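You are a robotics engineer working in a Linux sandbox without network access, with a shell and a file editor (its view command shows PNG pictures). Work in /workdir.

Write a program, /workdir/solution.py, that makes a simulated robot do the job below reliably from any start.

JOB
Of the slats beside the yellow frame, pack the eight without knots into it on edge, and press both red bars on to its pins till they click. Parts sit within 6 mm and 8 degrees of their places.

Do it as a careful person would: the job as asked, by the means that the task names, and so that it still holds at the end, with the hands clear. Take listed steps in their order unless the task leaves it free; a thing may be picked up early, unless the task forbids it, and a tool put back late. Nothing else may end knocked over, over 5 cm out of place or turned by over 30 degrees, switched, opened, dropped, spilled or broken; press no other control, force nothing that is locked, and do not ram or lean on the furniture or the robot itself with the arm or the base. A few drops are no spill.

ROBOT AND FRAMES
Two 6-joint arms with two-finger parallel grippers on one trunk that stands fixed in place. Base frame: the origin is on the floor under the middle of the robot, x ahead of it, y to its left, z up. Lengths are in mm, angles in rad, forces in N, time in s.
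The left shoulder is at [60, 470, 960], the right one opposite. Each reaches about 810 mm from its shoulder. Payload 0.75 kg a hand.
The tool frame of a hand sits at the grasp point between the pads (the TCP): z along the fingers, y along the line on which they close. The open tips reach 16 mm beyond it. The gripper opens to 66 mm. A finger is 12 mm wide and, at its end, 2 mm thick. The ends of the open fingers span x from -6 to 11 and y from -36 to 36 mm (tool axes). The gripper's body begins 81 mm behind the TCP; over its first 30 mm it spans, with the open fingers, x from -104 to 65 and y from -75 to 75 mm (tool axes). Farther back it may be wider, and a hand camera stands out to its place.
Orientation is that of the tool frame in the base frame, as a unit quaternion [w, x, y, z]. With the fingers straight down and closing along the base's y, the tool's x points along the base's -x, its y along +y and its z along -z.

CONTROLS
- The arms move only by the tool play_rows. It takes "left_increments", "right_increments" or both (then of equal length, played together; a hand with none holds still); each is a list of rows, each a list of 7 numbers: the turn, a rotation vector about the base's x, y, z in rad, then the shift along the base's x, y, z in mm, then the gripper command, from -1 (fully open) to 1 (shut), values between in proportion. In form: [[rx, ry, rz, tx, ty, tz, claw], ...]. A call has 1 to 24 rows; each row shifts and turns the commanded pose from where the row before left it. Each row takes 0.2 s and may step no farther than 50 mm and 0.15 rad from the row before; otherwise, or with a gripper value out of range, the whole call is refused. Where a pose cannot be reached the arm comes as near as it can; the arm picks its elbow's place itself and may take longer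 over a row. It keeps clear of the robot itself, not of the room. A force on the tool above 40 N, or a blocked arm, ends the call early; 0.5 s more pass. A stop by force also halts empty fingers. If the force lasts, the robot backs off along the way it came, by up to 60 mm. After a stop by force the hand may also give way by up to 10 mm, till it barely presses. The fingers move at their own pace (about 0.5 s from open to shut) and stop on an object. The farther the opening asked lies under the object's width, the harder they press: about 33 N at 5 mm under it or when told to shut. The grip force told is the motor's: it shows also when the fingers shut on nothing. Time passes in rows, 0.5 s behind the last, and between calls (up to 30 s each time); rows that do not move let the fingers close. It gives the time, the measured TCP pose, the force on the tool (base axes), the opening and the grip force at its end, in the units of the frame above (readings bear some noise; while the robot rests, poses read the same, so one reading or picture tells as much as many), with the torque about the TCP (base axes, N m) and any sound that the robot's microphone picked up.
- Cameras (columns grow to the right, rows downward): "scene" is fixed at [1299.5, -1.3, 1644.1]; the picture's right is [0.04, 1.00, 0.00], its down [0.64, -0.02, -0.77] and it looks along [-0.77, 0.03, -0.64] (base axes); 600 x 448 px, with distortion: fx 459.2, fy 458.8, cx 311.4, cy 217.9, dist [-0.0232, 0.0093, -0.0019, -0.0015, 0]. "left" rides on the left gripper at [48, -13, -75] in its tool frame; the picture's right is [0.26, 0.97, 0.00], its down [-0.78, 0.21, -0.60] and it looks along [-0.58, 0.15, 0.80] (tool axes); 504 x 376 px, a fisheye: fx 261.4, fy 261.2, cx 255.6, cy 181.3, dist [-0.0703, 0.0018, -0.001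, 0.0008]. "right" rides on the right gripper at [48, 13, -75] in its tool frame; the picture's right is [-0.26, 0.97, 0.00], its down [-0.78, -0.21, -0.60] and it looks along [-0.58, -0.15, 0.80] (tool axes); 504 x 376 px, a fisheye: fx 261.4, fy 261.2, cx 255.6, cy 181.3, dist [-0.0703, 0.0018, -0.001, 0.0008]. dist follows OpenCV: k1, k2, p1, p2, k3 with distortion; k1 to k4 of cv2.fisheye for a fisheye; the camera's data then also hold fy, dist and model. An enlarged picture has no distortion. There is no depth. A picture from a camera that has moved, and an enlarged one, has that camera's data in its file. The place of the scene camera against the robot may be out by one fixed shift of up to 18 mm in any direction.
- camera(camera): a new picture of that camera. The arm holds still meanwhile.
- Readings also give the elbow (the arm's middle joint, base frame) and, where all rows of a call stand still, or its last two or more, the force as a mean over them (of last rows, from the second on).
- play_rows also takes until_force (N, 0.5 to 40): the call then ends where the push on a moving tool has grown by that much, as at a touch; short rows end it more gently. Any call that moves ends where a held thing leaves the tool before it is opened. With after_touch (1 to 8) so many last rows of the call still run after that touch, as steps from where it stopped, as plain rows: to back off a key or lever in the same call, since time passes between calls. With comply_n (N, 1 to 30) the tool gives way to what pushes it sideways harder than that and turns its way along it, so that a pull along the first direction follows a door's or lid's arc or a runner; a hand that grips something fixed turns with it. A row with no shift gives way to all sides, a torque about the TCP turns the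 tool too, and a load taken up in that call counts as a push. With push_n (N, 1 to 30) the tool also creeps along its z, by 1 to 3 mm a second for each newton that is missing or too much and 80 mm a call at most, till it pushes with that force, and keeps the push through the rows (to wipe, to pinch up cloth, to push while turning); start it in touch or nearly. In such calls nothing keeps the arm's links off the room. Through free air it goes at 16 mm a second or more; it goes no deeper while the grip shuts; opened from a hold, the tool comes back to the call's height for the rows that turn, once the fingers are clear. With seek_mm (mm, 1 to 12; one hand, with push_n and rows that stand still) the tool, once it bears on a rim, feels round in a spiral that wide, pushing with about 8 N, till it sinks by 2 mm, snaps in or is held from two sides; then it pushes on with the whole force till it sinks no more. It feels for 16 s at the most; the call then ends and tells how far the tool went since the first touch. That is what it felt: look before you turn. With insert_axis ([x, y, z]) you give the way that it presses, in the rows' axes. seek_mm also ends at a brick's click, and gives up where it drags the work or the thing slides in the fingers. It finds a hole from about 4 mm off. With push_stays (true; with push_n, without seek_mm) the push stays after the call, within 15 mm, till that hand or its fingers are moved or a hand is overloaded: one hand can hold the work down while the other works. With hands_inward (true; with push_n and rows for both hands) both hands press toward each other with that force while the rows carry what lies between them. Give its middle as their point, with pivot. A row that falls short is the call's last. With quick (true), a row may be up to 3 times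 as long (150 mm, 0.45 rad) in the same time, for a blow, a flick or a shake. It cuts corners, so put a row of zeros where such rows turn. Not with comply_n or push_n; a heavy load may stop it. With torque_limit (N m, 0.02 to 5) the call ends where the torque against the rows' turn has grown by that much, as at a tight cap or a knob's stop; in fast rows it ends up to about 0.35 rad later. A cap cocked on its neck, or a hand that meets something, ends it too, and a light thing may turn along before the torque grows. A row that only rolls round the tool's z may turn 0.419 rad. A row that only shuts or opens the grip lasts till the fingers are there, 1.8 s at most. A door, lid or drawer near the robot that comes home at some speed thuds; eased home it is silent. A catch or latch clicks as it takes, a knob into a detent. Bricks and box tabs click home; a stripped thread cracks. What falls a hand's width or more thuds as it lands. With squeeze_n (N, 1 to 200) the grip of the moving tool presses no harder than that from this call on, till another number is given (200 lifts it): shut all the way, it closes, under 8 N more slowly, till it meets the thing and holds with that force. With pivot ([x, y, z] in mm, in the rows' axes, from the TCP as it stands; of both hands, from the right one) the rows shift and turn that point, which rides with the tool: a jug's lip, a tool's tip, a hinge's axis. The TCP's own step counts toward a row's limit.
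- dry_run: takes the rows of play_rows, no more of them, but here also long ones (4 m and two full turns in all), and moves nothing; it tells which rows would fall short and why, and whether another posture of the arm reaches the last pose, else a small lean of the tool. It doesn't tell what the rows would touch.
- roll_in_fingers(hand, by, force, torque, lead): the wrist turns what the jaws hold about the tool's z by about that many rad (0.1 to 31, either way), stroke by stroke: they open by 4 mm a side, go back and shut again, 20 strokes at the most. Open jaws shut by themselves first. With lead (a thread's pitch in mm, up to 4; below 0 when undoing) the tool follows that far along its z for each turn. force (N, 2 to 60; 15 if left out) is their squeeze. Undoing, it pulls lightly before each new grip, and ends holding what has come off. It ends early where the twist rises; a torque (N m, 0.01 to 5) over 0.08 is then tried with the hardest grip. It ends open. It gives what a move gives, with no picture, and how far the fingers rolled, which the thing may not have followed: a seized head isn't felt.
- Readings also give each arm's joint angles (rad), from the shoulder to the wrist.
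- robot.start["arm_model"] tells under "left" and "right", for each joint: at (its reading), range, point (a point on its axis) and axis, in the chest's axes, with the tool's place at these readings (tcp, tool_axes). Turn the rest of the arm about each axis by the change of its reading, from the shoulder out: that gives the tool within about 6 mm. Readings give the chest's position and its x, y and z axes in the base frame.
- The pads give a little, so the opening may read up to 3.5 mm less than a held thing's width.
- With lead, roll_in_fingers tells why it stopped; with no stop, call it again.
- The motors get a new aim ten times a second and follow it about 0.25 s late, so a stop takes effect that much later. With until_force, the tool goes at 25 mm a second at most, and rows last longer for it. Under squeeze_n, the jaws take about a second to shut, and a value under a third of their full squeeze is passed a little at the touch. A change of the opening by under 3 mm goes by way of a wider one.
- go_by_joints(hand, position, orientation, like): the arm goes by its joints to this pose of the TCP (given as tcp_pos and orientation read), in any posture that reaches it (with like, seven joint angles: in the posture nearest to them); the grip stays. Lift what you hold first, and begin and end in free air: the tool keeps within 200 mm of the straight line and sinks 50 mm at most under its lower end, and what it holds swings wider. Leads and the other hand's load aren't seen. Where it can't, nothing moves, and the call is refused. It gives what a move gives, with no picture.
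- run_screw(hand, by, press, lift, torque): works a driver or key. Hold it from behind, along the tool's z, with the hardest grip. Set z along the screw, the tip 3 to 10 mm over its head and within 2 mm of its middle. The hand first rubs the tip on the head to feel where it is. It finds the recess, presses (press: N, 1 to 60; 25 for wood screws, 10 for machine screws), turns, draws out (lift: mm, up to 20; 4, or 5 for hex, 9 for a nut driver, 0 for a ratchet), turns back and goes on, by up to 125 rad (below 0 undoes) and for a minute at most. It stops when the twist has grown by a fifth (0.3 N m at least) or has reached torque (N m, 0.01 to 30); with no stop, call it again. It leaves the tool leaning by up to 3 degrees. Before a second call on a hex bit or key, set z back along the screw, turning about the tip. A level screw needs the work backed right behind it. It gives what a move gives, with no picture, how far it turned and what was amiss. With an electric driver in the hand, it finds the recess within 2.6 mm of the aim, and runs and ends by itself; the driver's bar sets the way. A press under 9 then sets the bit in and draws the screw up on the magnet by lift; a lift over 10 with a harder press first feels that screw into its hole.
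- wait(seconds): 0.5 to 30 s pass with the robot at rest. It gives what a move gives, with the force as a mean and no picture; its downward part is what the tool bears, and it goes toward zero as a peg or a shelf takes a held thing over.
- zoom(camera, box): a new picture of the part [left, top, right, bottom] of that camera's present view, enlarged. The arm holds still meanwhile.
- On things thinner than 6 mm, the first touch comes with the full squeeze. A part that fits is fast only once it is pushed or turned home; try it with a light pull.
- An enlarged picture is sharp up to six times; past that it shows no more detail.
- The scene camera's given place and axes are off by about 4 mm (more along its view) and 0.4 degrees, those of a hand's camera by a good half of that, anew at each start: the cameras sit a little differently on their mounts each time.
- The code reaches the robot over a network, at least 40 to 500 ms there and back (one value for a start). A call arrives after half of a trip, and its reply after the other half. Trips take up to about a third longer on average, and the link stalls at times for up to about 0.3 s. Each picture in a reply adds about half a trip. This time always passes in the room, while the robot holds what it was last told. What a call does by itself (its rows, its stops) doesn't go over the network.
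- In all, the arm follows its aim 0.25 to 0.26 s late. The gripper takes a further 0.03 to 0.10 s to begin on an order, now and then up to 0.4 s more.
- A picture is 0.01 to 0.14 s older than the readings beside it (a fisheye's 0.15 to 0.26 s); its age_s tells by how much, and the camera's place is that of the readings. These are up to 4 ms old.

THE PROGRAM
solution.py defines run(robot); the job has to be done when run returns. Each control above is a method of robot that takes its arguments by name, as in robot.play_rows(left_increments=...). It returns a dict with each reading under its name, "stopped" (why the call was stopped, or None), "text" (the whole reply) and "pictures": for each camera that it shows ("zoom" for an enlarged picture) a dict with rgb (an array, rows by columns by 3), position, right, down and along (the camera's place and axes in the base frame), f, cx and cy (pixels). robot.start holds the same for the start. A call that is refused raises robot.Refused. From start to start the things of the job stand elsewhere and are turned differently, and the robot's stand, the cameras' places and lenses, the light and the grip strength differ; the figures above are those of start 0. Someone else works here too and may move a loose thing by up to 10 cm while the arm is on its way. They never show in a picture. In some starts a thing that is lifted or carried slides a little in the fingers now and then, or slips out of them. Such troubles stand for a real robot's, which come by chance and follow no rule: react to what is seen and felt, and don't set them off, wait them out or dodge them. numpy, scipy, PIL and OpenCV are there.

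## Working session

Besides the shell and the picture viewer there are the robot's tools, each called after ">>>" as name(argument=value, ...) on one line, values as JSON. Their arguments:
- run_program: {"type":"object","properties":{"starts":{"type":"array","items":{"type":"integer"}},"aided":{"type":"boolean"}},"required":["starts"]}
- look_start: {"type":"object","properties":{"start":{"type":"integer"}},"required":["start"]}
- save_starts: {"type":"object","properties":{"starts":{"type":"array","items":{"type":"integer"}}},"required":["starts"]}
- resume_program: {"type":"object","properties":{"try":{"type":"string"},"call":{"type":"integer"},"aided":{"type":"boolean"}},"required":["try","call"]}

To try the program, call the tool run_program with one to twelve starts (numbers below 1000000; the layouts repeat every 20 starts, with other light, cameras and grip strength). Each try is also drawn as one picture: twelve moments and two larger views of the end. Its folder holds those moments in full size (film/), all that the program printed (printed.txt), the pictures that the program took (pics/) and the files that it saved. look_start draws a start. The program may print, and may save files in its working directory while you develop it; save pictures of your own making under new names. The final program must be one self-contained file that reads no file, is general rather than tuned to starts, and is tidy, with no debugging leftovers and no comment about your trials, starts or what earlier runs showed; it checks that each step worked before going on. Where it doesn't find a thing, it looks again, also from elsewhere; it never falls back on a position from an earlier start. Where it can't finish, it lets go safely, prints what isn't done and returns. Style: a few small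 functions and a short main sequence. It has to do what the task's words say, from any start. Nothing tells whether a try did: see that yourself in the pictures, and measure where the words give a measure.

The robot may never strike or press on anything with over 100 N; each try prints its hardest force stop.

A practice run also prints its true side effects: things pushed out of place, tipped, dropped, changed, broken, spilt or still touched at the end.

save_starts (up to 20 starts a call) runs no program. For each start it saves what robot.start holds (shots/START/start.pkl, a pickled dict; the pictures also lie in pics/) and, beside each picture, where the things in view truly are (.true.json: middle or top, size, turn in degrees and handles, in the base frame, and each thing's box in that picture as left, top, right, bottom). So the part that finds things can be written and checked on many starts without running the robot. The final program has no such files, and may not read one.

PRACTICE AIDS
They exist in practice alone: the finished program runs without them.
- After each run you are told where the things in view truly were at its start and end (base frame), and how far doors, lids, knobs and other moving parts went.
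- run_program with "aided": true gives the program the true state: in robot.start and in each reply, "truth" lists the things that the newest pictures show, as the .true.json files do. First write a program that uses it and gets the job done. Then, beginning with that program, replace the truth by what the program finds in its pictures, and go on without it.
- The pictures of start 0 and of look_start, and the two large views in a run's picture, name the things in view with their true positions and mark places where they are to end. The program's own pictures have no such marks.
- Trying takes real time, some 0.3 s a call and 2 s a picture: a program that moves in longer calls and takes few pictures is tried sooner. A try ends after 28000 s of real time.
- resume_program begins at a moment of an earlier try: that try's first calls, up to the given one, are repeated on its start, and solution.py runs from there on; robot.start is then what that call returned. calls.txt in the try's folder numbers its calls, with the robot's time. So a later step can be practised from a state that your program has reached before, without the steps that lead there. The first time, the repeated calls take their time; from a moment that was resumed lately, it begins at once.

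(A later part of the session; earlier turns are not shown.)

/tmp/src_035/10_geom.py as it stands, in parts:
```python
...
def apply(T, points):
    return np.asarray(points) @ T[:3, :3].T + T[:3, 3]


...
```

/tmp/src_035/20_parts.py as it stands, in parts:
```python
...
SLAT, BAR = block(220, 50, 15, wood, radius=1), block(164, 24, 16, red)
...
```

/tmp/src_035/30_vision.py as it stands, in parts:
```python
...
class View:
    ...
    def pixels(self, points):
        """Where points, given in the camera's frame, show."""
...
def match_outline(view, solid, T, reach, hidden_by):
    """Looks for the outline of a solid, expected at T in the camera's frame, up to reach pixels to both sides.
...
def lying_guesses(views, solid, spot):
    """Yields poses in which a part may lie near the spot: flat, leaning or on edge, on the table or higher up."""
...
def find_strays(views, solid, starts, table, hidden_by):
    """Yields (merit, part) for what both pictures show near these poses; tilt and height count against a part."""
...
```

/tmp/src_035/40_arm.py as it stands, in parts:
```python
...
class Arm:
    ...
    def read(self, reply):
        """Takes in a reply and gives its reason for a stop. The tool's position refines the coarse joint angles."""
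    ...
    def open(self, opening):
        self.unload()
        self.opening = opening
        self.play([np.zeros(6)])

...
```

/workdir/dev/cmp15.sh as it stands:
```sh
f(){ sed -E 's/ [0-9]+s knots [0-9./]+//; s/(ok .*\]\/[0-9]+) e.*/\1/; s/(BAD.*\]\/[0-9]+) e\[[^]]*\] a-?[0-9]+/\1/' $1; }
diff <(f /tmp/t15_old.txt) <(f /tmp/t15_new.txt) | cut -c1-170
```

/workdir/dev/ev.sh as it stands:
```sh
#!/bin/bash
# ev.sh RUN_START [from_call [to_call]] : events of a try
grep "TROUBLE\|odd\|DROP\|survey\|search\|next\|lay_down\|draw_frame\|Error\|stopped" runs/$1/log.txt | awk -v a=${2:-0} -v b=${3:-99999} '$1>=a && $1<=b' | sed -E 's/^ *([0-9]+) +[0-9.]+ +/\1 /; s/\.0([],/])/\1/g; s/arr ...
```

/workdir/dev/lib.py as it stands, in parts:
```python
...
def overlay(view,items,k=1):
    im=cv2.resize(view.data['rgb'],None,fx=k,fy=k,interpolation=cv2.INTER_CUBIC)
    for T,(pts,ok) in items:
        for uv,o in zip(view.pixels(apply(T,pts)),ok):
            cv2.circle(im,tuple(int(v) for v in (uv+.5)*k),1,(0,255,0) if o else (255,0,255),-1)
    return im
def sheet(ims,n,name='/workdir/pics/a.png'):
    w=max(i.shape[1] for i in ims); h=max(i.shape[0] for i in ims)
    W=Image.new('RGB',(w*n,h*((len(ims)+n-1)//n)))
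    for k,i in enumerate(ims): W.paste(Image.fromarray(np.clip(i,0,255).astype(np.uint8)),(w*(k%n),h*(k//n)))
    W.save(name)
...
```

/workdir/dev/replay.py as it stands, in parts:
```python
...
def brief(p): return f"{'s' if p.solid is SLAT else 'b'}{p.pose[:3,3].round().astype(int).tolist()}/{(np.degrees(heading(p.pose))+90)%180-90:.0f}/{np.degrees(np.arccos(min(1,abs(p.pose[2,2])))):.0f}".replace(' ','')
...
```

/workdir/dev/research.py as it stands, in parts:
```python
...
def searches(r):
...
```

```bash
cd /workdir; echo == 241; bash dev/ev.sh 035_start241 900;  echo == 249; bash dev/ev.sh 035_start249; echo == 255; bash dev/ev.sh 035_start255 | grep -v "next slat.* 0 $"; echo == 253;  bash dev/ev.sh 035_start253 850; echo == 246; bash dev/ev.sh 035_start246 750
```

```text
== 241
914 next slat [ 386. -379.2 817.5] 5 0 
969 next bar [455.3 632.1 818.1] -9 0 
988 DROP bar 25 35 [474.9 206. 917.6] ['clip']
990 TROUBLE clip a part slipped out of the left hand
1011 survey [0, 2, 2] [410.6 103.5 809.9] 0.3
1011 next bar [529. 192.3 818.1] -22 0 
1029 DROP bar 15 24 [463.2 -10. 928.4] ['hand_over', 'clip']
1031 TROUBLE hand_over a part slipped out of the left hand
s-85:10 s104:2 1066 survey [0, 2, 2] [410.5 103.5 809.8] 0.3
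1066 next bar [447.8 -15.3 817.5] 25 0 
1089 TROUBLE hand_over a part is not where it was expected ('r', ([ 388.1, -135. , 932.1]))
1090 odd kee[434, -91, 906]/-127/145
1096 == lay_down 8 right
s-249:11 s149:1 1128 survey [0, 2, 2] [410.4 103.5 809.7] 0.3
1128 next bar [ 419.7 -295.6 814.8] 0 0 
1146 REPLY play_rows ['stopped in row 10 (right hand): the held thing left the tool; the commanded pose']
1146 TROUBLE hand_over a part slipped out of the right hand
s-329:14 s59:0 1178 survey [0, 2, 2] [410.4 103.5 809.7] 0.3
1178 next bar [ 447.8 -318.6 814.7] 22 3 
1192 DROP bar 2 31 [ 448.3 -318.4 868.1] ['hand_over', 'clip']
1194 TROUBLE hand_over a part slipped out of the right hand
s-318:19 s104:0 1226 survey [0, 2, 2] [410.3 103.5 809.6] 0.3
1226 next bar [ 452.8 -327.9 814.8] 16 2 
1243 REPLY play_rows ['stopped in row 11 (right hand): the held thing left the tool; the commanded pose']
1243 TROUBLE hand_over a part slipped out of the right hand
1244 odd kee[486, -330, 812]/26/90
s-261:6 s149:0 1275 odd kee[486, -330, 812]/26/90
1275 survey [0, 2, 2] [410.3 103.6 809.6] 0.3
1275 next bar [ 486. -324.9 817.8] 26 90 
1330 TROUBLE hand_over a part is not where it was expected ('l', ([ 430.1, -103.7, 960.9]))
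1331 odd kee[429, -119, 947]/-43/123
1337 == lay_down 8 left
== 249
38 survey [8, 2, 2] [461.5 85.1 802.8] -3.3
38 next slat [479.6 215.3 810.3] 1 0 
115 next slat [470.4 -53.6 810.4] -3 0 
132 DROP slat 10 22 [472.6 -68.3 916.4] ['hand_over', 'stand']
134 TROUBLE hand_over a part slipped out of the right hand
155 survey [7, 2, 2] [461.5 85.1 802.8] -3.2
155 next slat [470.1 -73.2 810.3] 2 0 
176 DROP slat 21 24 [ 470.9 -109.8 921.4] ['hand_over', 'stand']
178 TROUBLE hand_over a part slipped out of the right hand
179 odd cle[483, -86, 815]/1/20
s-110:42 s85:4 211 odd cle[483, -86, 815]/1/20
211 survey [7, 2, 2] [461.4 85.2 802.8] -3.2
211 next slat [481.9 -83.3 817.7] 1 19 
287 survey [6, 2, 2] [461.5 85.2 802.7] -3.2
287 next slat [457.2 308.1 810.2] -9 0 
321 DROP slat 15 18 [ 471.8 -118.7 943.7] ['hand_over', 'stand']
323 TROUBLE hand_over a part slipped out of the right hand
324 odd cle[479, -80, 819]/128/7
s-120:43 351 odd cle[485, -78, 819]/130/6
351 survey [6, 2, 2] [461.5 85.2 802.7] -3.2
351 next slat [483.8 -75.8 822.4] -50 7 
367 TROUBLE pick the left hand shut to 0 mm, not 50
368 odd cle[479, -85, 819]/127/6
s-75:23 s85:0 401 odd cle[482, -82, 819]/125/6
401 survey [6, 2, 2] [461.5 85.2 802.7] -3.2
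401 next slat [481. -79.3 821.6] -55 7 
401 TROUBLE pick the right arm does not reach
402 odd cle[482, -82, 819]/125/6
s-34:29 s130:2 434 odd cle[482, -82, 819]/125/6
434 survey [6, 2, 2] [461.5 85.2 802.7] -3.2
434 next slat [480.6 -78.5 820.3] 125 7 
514 survey [5, 2, 2] [461.5 85.2 802.7] -3.2
514 next slat [ 442. -206.7 810.1] -4 0 
573 next slat [464.9 478.6 810. ] 5 0 
656 next slat [ 465.2 -287.7 810. ] 0 0 
719 next slat [468.6 559.6 810.1] 2 0 
801 next slat [ 430.5 -366.1 810.2] -3 0 
877 next bar [422.3 642.9 810.6] -19 0 
912 next bar [ 431. -492.7 810.8] 42 0 
949 DROP bar 7 14 [425.6 45.5 913.3] ['clip']
951 TROUBLE clip a part slipped out of the left hand
952 odd kee[530, 78, 875]/-93/0 kee[426, 41, 874]/92/0
s82:5 978 odd kee[530, 78, 875]/-93/0 kee[426, 41, 874]/92/0
978 survey [0, 2, 1] [461.5 85.2 802.8] -3.3
978 next bar [424.5 44.4 876.2] -88 0 
993 DROP bar 4 8 [454.6 7.6 916.6] ['hand_over', 'clip']
995 TROUBLE hand_over a part slipped out of the right hand
996 odd kee[530, 78, 875]/-93/0
s-10:15 s85:6 1029 odd kee[530, 78, 875]/-93/0
1029 survey [0, 2, 1] [461.5 85.1 802.9] -3.3
1029 next bar [457.8 -54.1 810.4] -25 0 
1069 DROP bar 8 20 [416.9 23.5 927.6] ['hand_over', 'clip']
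1071 TROUBLE hand_over a part slipped out of the left hand
1072 odd kee[525, 82, 875]/-95/0 kee[429, 6, 854]/136/45
s10:6 s137:3 s-120:0 s140:3 s-250:0 s270:0 s-380:0 s400:0 s-510:0 s530:0 s-640:0 s660:0 1153 odd kee[525, 82, 875]/-95/0 kee[429, 6, 854]/136/45
1153 survey [0, 2, 0] [457. 91.6 802.9] -5.1
s-80:0 s47:5 1185 odd kee[525, 82, 875]/-95/0 kee[429, 6, 854]/136/45
1185 survey [0, 2, 1] [457. 91.6 803. ] -5.1
1185 next bar [425.9 3.8 860.6] 137 33 
1198 TROUBLE pick the left hand shut to 0 mm, not 24
1199 odd kee[525, 82, 875]/-95/0 kee[439, 6, 852]/146/49
s4:5 s92:8 1232 odd kee[525, 82, 875]/-95/0 kee[439, 6, 852]/146/49
1232 survey [0, 2, 1] [457. 91.5 803. ] -5.1
1232 next bar [438.2 6.3 858.9] -35 29 
1243 TROUBLE pick a part is not where it was expected
1244 odd kee[525, 82, 875]/-95/0 kee[439, 6, 852]/146/49
s49:3 s137:0 s-81:0 s179:0 s-211:0 s309:0 s-341:1 1302 odd kee[525, 82, 875]/-95/0 kee[439, 6, 852]/146/49
1302 survey [0, 2, 1] [457. 91.5 803. ] -5.1
1302 next bar [437.2 8.2 857.5] -34 32 
1316 TROUBLE pick the left hand shut to 18 mm, not 24
1317 odd kee[525, 82, 875]/-95/0 kee[439, 4, 854]/146/55
== 255
37 survey [8, 2, 2] [445. 34.6 799.9] 1.8
363 DROP slat 6 23 [485.3 421.6 902.8] ['hand_over', 'stand']
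365 TROUBLE hand_over a part slipped out of the left hand
386 survey [4, 2, 2] [444.9 34.5 799.7] 1.8
531 TROUBLE pick a part is not where it was expected
552 survey [2, 2, 2] [444.9 34.5 799.9] 1.8
565 REPLY play_rows ['stopped in row 6 (left hand): the held thing left the tool; the commanded pose i']
565 TROUBLE pick a part slipped out of the left hand
s547:17 s34:2 597 survey [3, 2, 2] [445. 34.5 800. ] 1.8
597 next slat [397.5 21.6 887.4] 2 89 
609 TROUBLE pick the left hand shut to 0 mm, not 15
s68:4 s79:2 643 survey [3, 2, 2] [445.1 34.5 800. ] 1.8
643 next slat [399.9 21. 887.4] 2 90 
655 TROUBLE pick the left hand shut to 0 mm, not 15
s-22:4 s-11:1 689 survey [3, 2, 2] [445.1 34.5 800.1] 1.8
689 next slat [398.1 -22.2 890.4] 2 89 
702 TROUBLE pick the right hand shut to 0 mm, not 15
s-21:2 s34:4 736 survey [3, 2, 2] [445.2 34.5 800.2] 1.8
736 next slat [397.2 23.4 888.7] 2 89 
749 TROUBLE pick the left hand shut to 0 mm, not 15
s68:0 s79:0 783 survey [2, 2, 2] [445.2 34.5 800.2] 1.8
930 next bar [451. 607.4 808.1] 8 0 
947 TROUBLE pick a part slipped out of the left hand
968 survey [0, 2, 2] [445. 34.3 800.1] 1.8
968 next bar [451.3 612.5 808.1] 17 0 
983 DROP bar 19 34 [483.6 307.9 923.9] ['clip']
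985 TROUBLE clip a part slipped out of the left hand
986 odd kee[521, 336, 823]/93/0
s214:16 s34:0 1017 odd kee[521, 336, 823]/93/0
1017 survey [0, 2, 2] [444.9 34.3 800.1] 1.8
1017 next bar [518.6 333.4 820.7] -87 6 
1034 DROP bar 5 24 [520. 332. 902.2] ['hand_over', 'clip']
1036 TROUBLE hand_over a part slipped out of the left hand
1037 odd kee[534, 350, 823]/82/0
s325:10 s79:0 1068 odd kee[534, 350, 823]/82/0
1068 survey [0, 2, 2] [444.9 34.3 800. ] 1.8
1068 next bar [532.9 345.8 822.8] 82 0 
1115 odd kee[515, 40, 875]/92/0
1115 survey [0, 2, 1] [445. 34.2 800.1] 1.8
1115 next bar [ 433.8 -548.8 808.2] 28 0 
== 253
851 next bar [ 509.3 -563.7 811.1] -15 0 
888 next bar [467. 567.9 811. ] 21 0 
926 DROP bar 9 19 [478.4 -20.6 908.9] ['clip']
928 TROUBLE clip a part slipped out of the right hand
929 odd kee[476, 38, 845]/84/27 kee[564, -92, 875]/84/0
s-55:5 s-90:5 s-185:0 s75:0 s-315:0 s205:0 s-445:0 s335:0 s-575:0 s465:0 s595:0 1003 odd kee[476, 38, 845]/84/27 kee[564, -92, 875]/84/0
1003 survey [0, 2, 0] [503.4 -89.7 803. ] -5.6
s-55:4 s-90:3 s-185:0 s75:0 s-315:0 s205:0 s-445:0 s335:0 s-575:0 s465:0 s595:0 1077 odd kee[476, 38, 845]/84/27 kee[564, -92, 875]/84/0
1077 survey [0, 2, 0] [503.4 -89.7 803.1] -5.6
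s-10:1 s-45:3 s-140:1 s120:0 s-270:0 s250:0 s-400:0 s380:0 s-530:0 s510:0 s-660:0 s640:0 1157 odd kee[476, 38, 845]/84/27 kee[564, -92, 875]/84/0
1157 survey [0, 2, 0] [503.4 -89.7 803.1] -5.6
s-100:4 s-135:1 s-230:0 s30:0 s-360:0 s160:0 s-490:0 s290:0 s-620:0 s420:0 s550:0 s680:0 1238 odd kee[476, 38, 845]/84/27 kee[564, -92, 875]/84/0
1238 survey [0, 2, 0] [503.4 -89.7 803.1] -5.6
s-55:4 s-90:5 s-185:0 s75:6 1282 odd kee[476, 38, 845]/84/27 kee[564, -92, 875]/84/0
1282 survey [0, 2, 1] [503.4 -89.7 803.1] -5.6
1282 next bar [482.4 34.3 846.7] -96 27 
== 246
776 next slat [ 507.9 -285. 816.1] -2 0 
840 next slat [ 520.4 -380.4 816.2] -4 0 
925 survey [1, 2, 2] [495.4 185.4 808.7] -2.8
925 next slat [529.1 -61.6 816. ] -1 0 
988 next bar [478.7 645.9 816.8] 1 0 
1019 next bar [ 473.9 -478.3 816.7] 25 0 
1034 DROP bar 21 37 [ 500.1 -239.3 940.9] ['hand_over', 'clip']
1036 TROUBLE hand_over a part slipped out of the right hand
1037 odd kee[568, 182, 875]/-93/0
1057 odd kee[568, 182, 875]/-93/0
1057 survey [0, 2, 1] [495.4 185.4 808.7] -2.8
1057 next bar [ 552.1 -201.4 816.7] -23 0 
```

```bash
cd /workdir; bash dev/cmp15.sh
```

```text
8c8
< start23/drop2 searched[1] 
---
> start23/drop2 searched[1] MISS clean [481.0, 137.0, 830.0]
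10,11c10
<       ok  clean [481.0, 137.0, 830.0]/4
< start24/drop1 searched[3] MISS clean [387.0, -51.0, 807.0]
---
> start24/drop1 searched[3, 1] 
14c13
< start24/drop2 searched[3] MISS clean [387.0, -51.0, 807.0]
---
> start24/drop2 searched[3, 1] 
17c16
< start24/drop3 searched[3] MISS clean [387.0, -51.0, 807.0]
---
> start24/drop3 searched[3, 1] 
21c20
< start24/drop4 searched[3] MISS clean [387.0, -51.0, 807.0]
---
> start24/drop4 searched[3, 1] 
24c23
< start24/drop5 searched[3] MISS clean [387.0, -51.0, 807.0]
---
> start24/drop5 searched[3, 1] 
27,28c26,28
< start24/drop6 searched[3, 1, 2, 0] MISS clean [382.0, -81.0, 822.0] MISS clean [387.0, -51.0, 807.0]
<       BAD clean [367.0, -148.0, 834.0]/6 tilt0 k0.50
---
> start24/drop6 searched[3, 1] MISS clean [387.0, -51.0, 807.0]
>       ok  clean [367.0, -148.0, 834.0]/6
>       BAD clean [382.0, -81.0, 822.0]/180 tilt0 k0.03
42c42,43
< start33/drop2 searched[3] MISS clean [486.0, 124.0, 807.0] MISS clean [524.0, 95.0, 823.0]
---
> start33/drop2 searched[3, 1] 
>       ok  clean [524.0, 95.0, 823.0]/0
44c45,46
< start33/drop3 searched[3] MISS clean [486.0, 124.0, 807.0] MISS clean [524.0, 95.0, 823.0]
---
> start33/drop3 searched[3, 1] 
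>       ok  clean [524.0, 95.0, 823.0]/0
46,49c48,53
< start33/drop4 searched[3] MISS clean [486.0, 124.0, 807.0] MISS clean [522.0, 98.0, 823.0] MISS clean [506.0, -137.0, 824.0]
<       BAD clean [509.0, -92.0, 832.0]/32 tilt15 k0.00
< start33/drop5 searched[3] MISS clean [486.0, 124.0, 807.0] MISS clean [522.0, 98.0, 823.0] MISS clean [506.0, -137.0, 824.0]
<       BAD clean [509.0, -92.0, 832.0]/32 tilt15 k0.00
---
> start33/drop4 searched[3, 1] MISS clean [506.0, -137.0, 824.0]
>       ok  clean [522.0, 98.0, 823.0]/0
>       ok  clean [509.0, -92.0, 832.0]/32
> start33/drop5 searched[3, 1] MISS clean [506.0, -137.0, 824.0]
>       ok  clean [522.0, 98.0, 823.0]/0
>       ok  clean [509.0, -92.0, 832.0]/32
51c55
< start34/drop2 searched[0] 
---
> start34/drop2 searched[0, 1] 
53c57
< start34/drop3 searched[0, 1, 3] MISS clean [493.0, -66.0, 807.0] MISS knotty[503.0, -130.0, 807.0]
---
> start34/drop3 searched[0, 1, 3] MISS clean [493.0, -66.0, 807.0]
56c60
< start34/drop4 searched[0, 1, 3] MISS clean [493.0, -66.0, 807.0] MISS knotty[503.0, -130.0, 807.0]
---
> start34/drop4 searched[0, 1, 3] MISS clean [493.0, -66.0, 807.0]
59c63
< start34/drop5 searched[0, 1, 3] MISS clean [493.0, -66.0, 807.0] MISS knotty[503.0, -130.0, 807.0]
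---
> start34/drop5 searched[0, 1, 3] 
68c72
< start37/drop2 searched[3] 
---
> start37/drop2 searched[3, 1] 
```

```bash
cd /workdir; awk '$1>=1066 && $1<=1147 || $1>=1226 && $1<=1244' runs/035_start241/log.txt | grep -v " move \| open " | cut -c1-190; cat > /tmp/q.py <<'E'
exec(open('dev/research.py').read().split("if __name__")[0])
ims=[]
for c,b,spot,views,hid,odd in searches('035_start255'):
    if c==596:
        for m,p in sorted(find_strays(views,SLAT,[s for s in lying_guesses(views,SLAT,spot) if s[2,3]>860],b.table,hid),key=lambda x:-x[0])[:1]:
            print(m,brief(p))
            for v in views:
                T=inv(v.pose)@p.pose; q,ac,e=match_outline(v,SLAT,T,2.5,[(o,inv(p.pose)@w) for o,w in hid]); ims.append(overlay(v,[(T,(q,np.abs(((e-v.pixels(apply(T,q)))*ac).sum(1))<1.3))],1))
sheet(ims,2)
E
python /tmp/q.py
```

```text
1066 2630.2 survey [0, 2, 2] [410.5 103.5 809.8] 0.3
1066 2630.2 next bar [447.8 -15.3 817.5] 25 0 
1066 2630.2 == clip 8
1066 2630.2 == pick 8 right
1070 2650.5 look116 pick r 107/113 150/153 ends 83/92 cam [-1.3 -0.5 -0.1 -7.4  4.1  2.8] bar[ 1.1  1.1  0.2  3.3  3.7 -2.8]
1073 2653.5 look117 pick r 102/106 150/153 ends 85/92 cam [-0.3 -0.1  0.1  0.4  1.1  0.4] bar[ 0.2  0.1 -0.  -0.4 -0.1 -0.4]
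1078 2660.6   settle r 5 [ 0.2  0.4 -0.3 -0.8 -0.3 -0.1]
1081 2662.6 look118 pick r 81/96 128/131 ends 67/74 cam [-0.1 -0.1  0.   0.6  0.4  0.6] bar[ 0.   0.1  0.1 -0.4  0.  -0.4]
1082 2664.8   shut r 23.5 30.3 [-0.2 -0.2  0.3 -0.2 -0.1 -0.6]
1083 2666.7 == hand_over 8 right left
1089 2679.7 look119 hand_over try0/4 l 112/152 42/60 16/136 ends 39/95 cam [-0.4  0.9 -0.1 -1.  -2.3  3.9] bar[0. 0. 0. 0. 0. 0.]
1089 2679.7 TROUBLE hand_over a part is not where it was expected ('r', array([ 388.1, -135. ,  932.1]))
1090 2679.7    odd kee[434.0, -91.0, 906.0]/-127.0/145
1096 2696.5 == lay_down 8 right
1120 2752.4 search -249 11
1126 2777.1 search 149 1
1128 2777.1 survey [0, 2, 2] [410.4 103.5 809.7] 0.3
1128 2777.1 next bar [ 419.7 -295.6  814.8] 0 0 
1128 2777.1 == clip 8
1128 2777.1 == pick 8 right
1132 2792.5 look120 pick try0/3 r 118/127 108/120 ends 60/77 cam [-0.8 -0.1 -0.1  1.   4.2 -2.1] bar[-0.9  0.   0.1  0.6  0.2  0.5]
1135 2795.9 look121 pick try0/3 r 110/115 74/87 ends 51/63 cam [-0.6  0.   0.1 -0.1  1.5 -0.6] bar[-0.5  0.  -0.1 -0.   0.1  0.1]
1140 2803.1   settle r 5 [-0.2 -0.2  0.1  0.3  0.6  1.6]
1143 2805.0 look122 pick try0/3 r 81/105 13/24 ends 34/46 cam [-0.1  0.1  0.1  0.6  0.2  0.4] bar[-0.1  0.  -0.1  0.1  0.   0.1]
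1144 2807.4   shut r 23.1 30.1 [ 0.1  0.1  0.  -0.2  0.  -0.5]
1145 2809.4 == hand_over 8 right left
1146 2812.3 REPLY play_rows ['stopped in row 10 (right hand): the held thing left the tool; the commanded pose']
1146 2812.3 TROUBLE hand_over a part slipped out of the right hand
1226 2991.1 survey [0, 2, 2] [410.3 103.5 809.6] 0.3
1226 2991.1 next bar [ 452.8 -327.9  814.8] 16 2 
1226 2991.1 == clip 8
1226 2991.1 == pick 8 right
1230 3006.1 look126 pick r 118/126 102/129 ends 65/75 cam [ 0.   0.2  0.1  2.5  1.4 -2.8] bar[-0.   0.3 -0.   1.5  0.7  1.4]
1233 3009.2 look127 pick r 109/115 59/75 ends 67/74 cam [-0.1  0.1  0.2  0.1  0.3 -0.5] bar[-0.1  0.1 -0.1  0.1  0.3  0.2]
1237 3015.5   settle r 4 [-0.  -0.5 -0.   1.4  0.5  1.9]
1240 3017.7 look128 pick r 83/103 0/0 ends 27/30 cam [ 0.1  0.1 -0.   0.4 -0.1  0.5] bar[ 0.   0.   0.   0.1  0.1 -0.1]
1241 3019.9   shut r 23.0 29.4 [ 0.1  0.   0.1  0.  -0.3 -0.7]
1242 3021.9 == hand_over 8 right left
1243 3025.1 REPLY play_rows ['stopped in row 11 (right hand): the held thing left the tool; the commanded pose']
1243 3025.1 TROUBLE hand_over a part slipped out of the right hand
1244 3025.1    odd kee[486.0, -330.0, 812.0]/26.0/90Traceback (most recent call last):
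  File "/tmp/q.py", line 9, in <module>
    sheet(ims,2)
    ~~~~~^^^^^^^
  File "<string>", line 12, in sheet
ValueError: max() iterable argument is empty
```

View /workdir/pics/a.png

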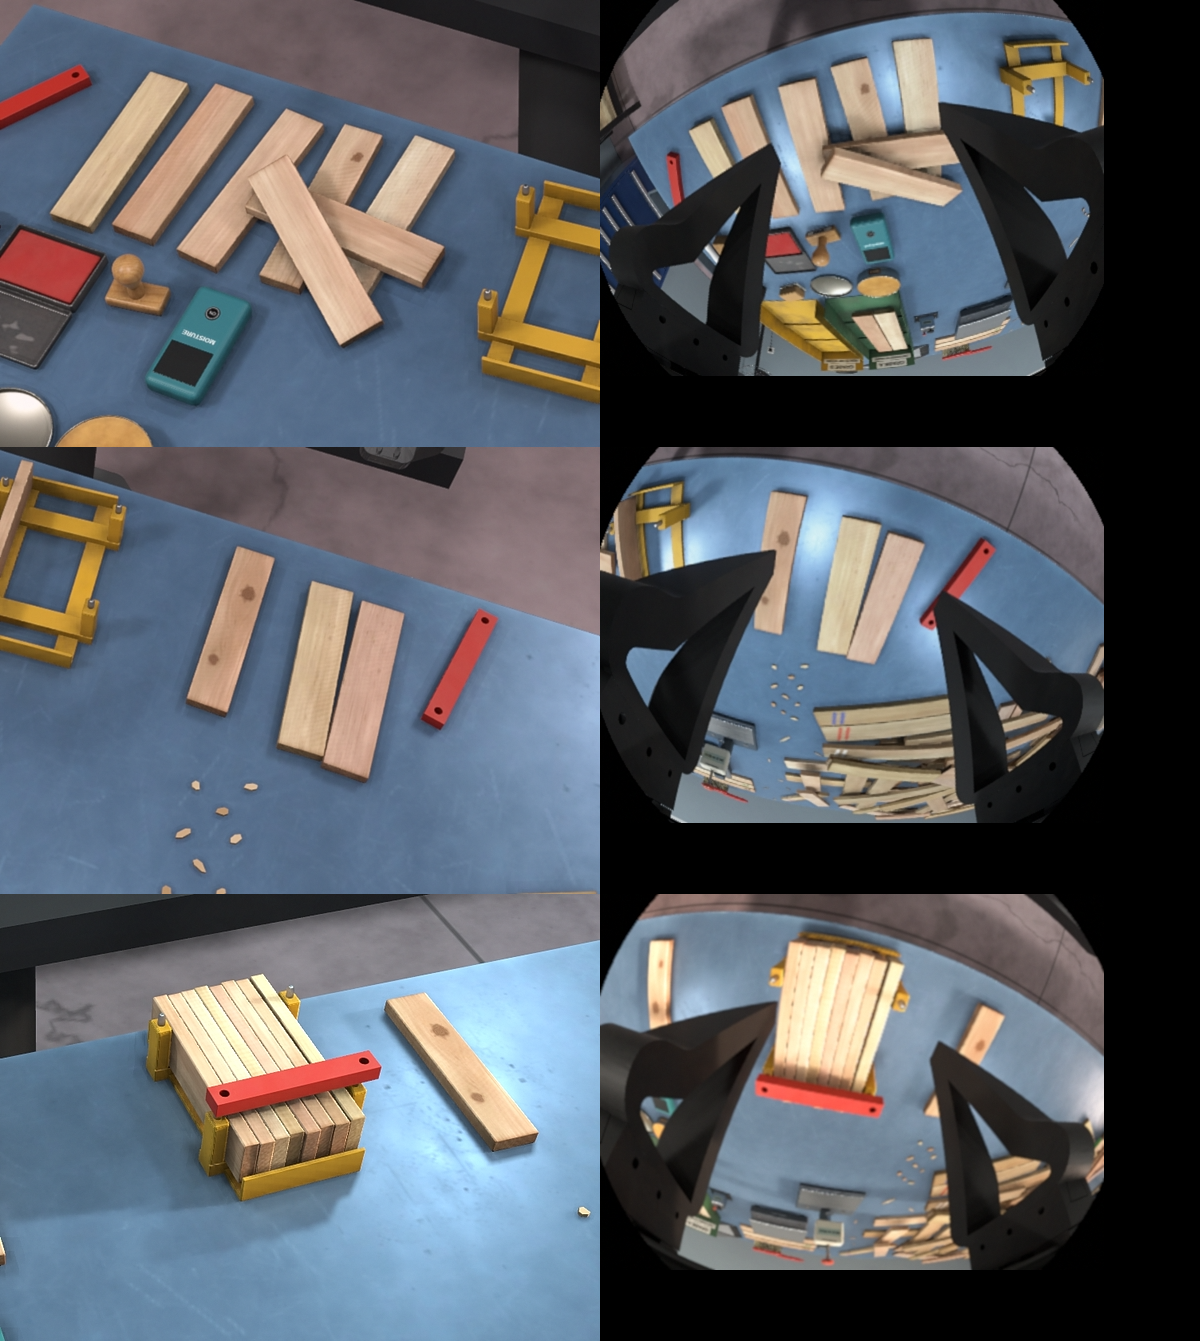

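```bash
cd /workdir; sed -i 's/c==596/c==595/' /tmp/q.py; python /tmp/q.py; python - <<'E'
from PIL import Image
ims=[Image.open(f) for f in ('pics/a.png','runs/035_start241/look118.jpg','runs/035_start241/look119.jpg','runs/035_start241/look128.jpg')]
W=Image.new('RGB',(max(i.width for i in ims),sum(i.height for i in ims))); o=0
for i in ims: W.paste(i,(0,o)); o+=i.height
W.save('pics/a.png')
E
awk '$1>=1066 && $1<=1147 || $1>=1226 && $1<=1244' runs/035_start241/log.txt | grep " move " | cut -c1-190;  awk '$1>=1275' runs/035_start241/log.txt | grep -v " settle\| open " | cut -c1-170
```

```text
0.7807278478444157 s[398,22,887]/2/89
1071 2653.5   move r [ 0.1  0.2 -0.4 -0.4  0.7 -1.1] F [1.5 1.9 3. ] w 33.1
1079 2662.6   move r [ 0.2  0.1 -0.2  0.3  0.3  1.3] F [1.4 1.3 3. ] w 33.1
1083 2666.7   move r [-0.1  0.4 -0.2 -1.   0.5 -0.4] F [ 0.5 -0.1 -5.1] w 23.5
1133 2795.9   move r [-0.   0.1  0.1  0.5 -0.1 -0.2] F [-0.2 -0.9  1.9] w 33.1
1141 2805.0   move r [ 0.1 -0.1 -0.   0.5  1.   0.7] F [2.  0.5 2.9] w 33.1
1145 2809.4   move r [ 0.1 -0.3  0.3  1.3 -0.3  0.5] F [ 0.8  0.6 -6. ] w 23.1
1231 3009.2   move r [ 0.3 -0.3 -0.1 -0.7  0.5  0.8] F [1.4 0.  3.2] w 33.0
1238 3017.7   move r [ 0.1 -0.1 -0.  -0.9  0.7 -0.4] F [3.2 1.3 3. ] w 33.0
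1242 3021.9   move r [ 0.1 -0.  -0.4 -0.3  0.4  0.7] F [-0.4  0.7 -4.5] w 23.0
1275 3091.1    odd kee[486.0, -330.0, 812.0]/26.0/90
1275 3091.1 survey [0, 2, 2] [410.3 103.6 809.6] 0.3
1275 3091.1 next bar [ 486.  -324.9  817.8] 26 90 
1275 3091.1 == clip 8
1275 3091.1 == pick 8 right
1279 3106.2 look129 pick try0/3 r 68/70 67/108 ends 38/56 cam [ 1.1  0.1  1.8 -1.3 -2.   1.8] bar[ 1.8 -1.  -0.1  0.1  0.2  0.8]
1280 3109.6   move r [ 0.1  0.3 -0.2 -0.2  1.3  0.1] F [1.5 0.6 3.8] w 25.8
1282 3109.6 look130 pick try0/3 r 83/85 47/76 ends 51/64 cam [-0.1 -0.1 -0.1  0.7  0.  -0.1] bar[-0.1  0.1  0.1 -0.  -0.1  0.1]
1284 3114.4   move r [ 0.1  0.3 -0.5 -1.1 -0.1  2.1] F [-4.4 -0.8  7.6] w 25.8
1286 3114.4 look131 pick r 69/80 35/60 ends 51/62 cam [ 0.1 -0.1 -0.2  0.  -0.2  0.3] bar[-0.   0.1  0.2 -0.3 -0.3  0.2]
1287 3116.6   shut r 15.0 29.8 [ 0.   0.   0.2  0.1  0.3 -1.6]
1288 3118.7   move r [-0.1  0.1 -0.   0.5  0.6  0.1] F [ 0.8 -0.4 -4.7] w 15.0
1288 3118.7 == hand_over 8 right left
1294 3133.8 look132 hand_over try3/4 l 161/168 47/49 130/138 ends 109/118 cam [ 2.9 -0.8  1.2  1.8 11.8  2.9] bar[ 0.4  1.1 -0.1 -1.  -0.1 -0.2]
1297 3138.7 look133 hand_over l 145/148 105/112 ends 66/71 cam [-0.3  0.   0.2 -0.6  0.9 -0.7] bar[-0.1 -0.  -0.   0.1 -0.  -0.3]
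1303 3147.6   shut l 23.5 30.0 [ 0.  -0.  -0.  -0.5 -0.1 -0.3]
1305 3152.1   move r [-0.2  0.  -0.2 -1.1  0.8 -0.4] F [-0.2  0.5 -4.6] w 30.9
1309 3162.7 look134 press_on l 129/131 143/152 14/21 176/217 86/90 69/77 ends 102/113 44/45 50/51 cam [-0.3  0.2  1.9 -1.5  0.3 -2.5] bar[-0.4  0.1  1.5  2.1 -0.  -1. ] f
1309 3162.7      in frame [ 69.   -0.7 112.6] [-0.1 -1.  -1.7]
1309 3162.7      truth [ -2. -55.  41.]0/90 [ -2.7 -40.   41. ]0/90 [ -0.4 -25.   41. ]0/90 [ -1.2 -10.   41. ]0/90 [ 69.   -1.2 114. ]88/179 [-0.9  5.  41. ]0/90 [-0.7 2
1313 3167.3 look135 press_on l 122/125 130/139 14/19 160/196 84/92 54/61 ends 92/103 41/45 43/48 cam [-0.1 -0.1  0.  -0.2  0.3  0.3] bar[ 0.1 -0.1  0.1 -0.2  0.   0.3] fr
1313 3167.3      in frame [67.7 -0.3 91.4] [ 0.1 -0.   0.2]
1313 3167.3      truth [ -2. -55.  41.]0/90 [ -2.7 -40.   41. ]0/90 [ -0.4 -25.   41. ]0/90 [ -1.2 -10.   41. ]0/90 [67.  -1.2 93. ]-90/180 [-0.9  5.  41. ]0/90 [-0.7 20.
1319 3177.0   move l [-0.1  0.2 -0.  -0.4  0.7 -2.7] F [-5.4  3.7  1.8] w 23.3
1321 3196.4 REPLY play_rows ['the left tool went since the first touch: [-2.7, 3.7, -0.6]']
1323 3201.0 == hand_over 8 left right
1330 3216.5 look136 hand_over try0/4 r 83/123 18/117 15/53 ends 52/90 cam [-0.4 -2.5  1.2 -7.4 -0.1 -3.6] bar[0. 0. 0. 0. 0. 0.]
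1330 3216.5 TROUBLE hand_over a part is not where it was expected ('l', array([ 430.1, -103.7,  960.9]))
1331 3216.5    odd kee[429.0, -119.0, 947.0]/-43.0/123
1337 3233.9 == lay_down 8 left
1346 3260.6 END
```

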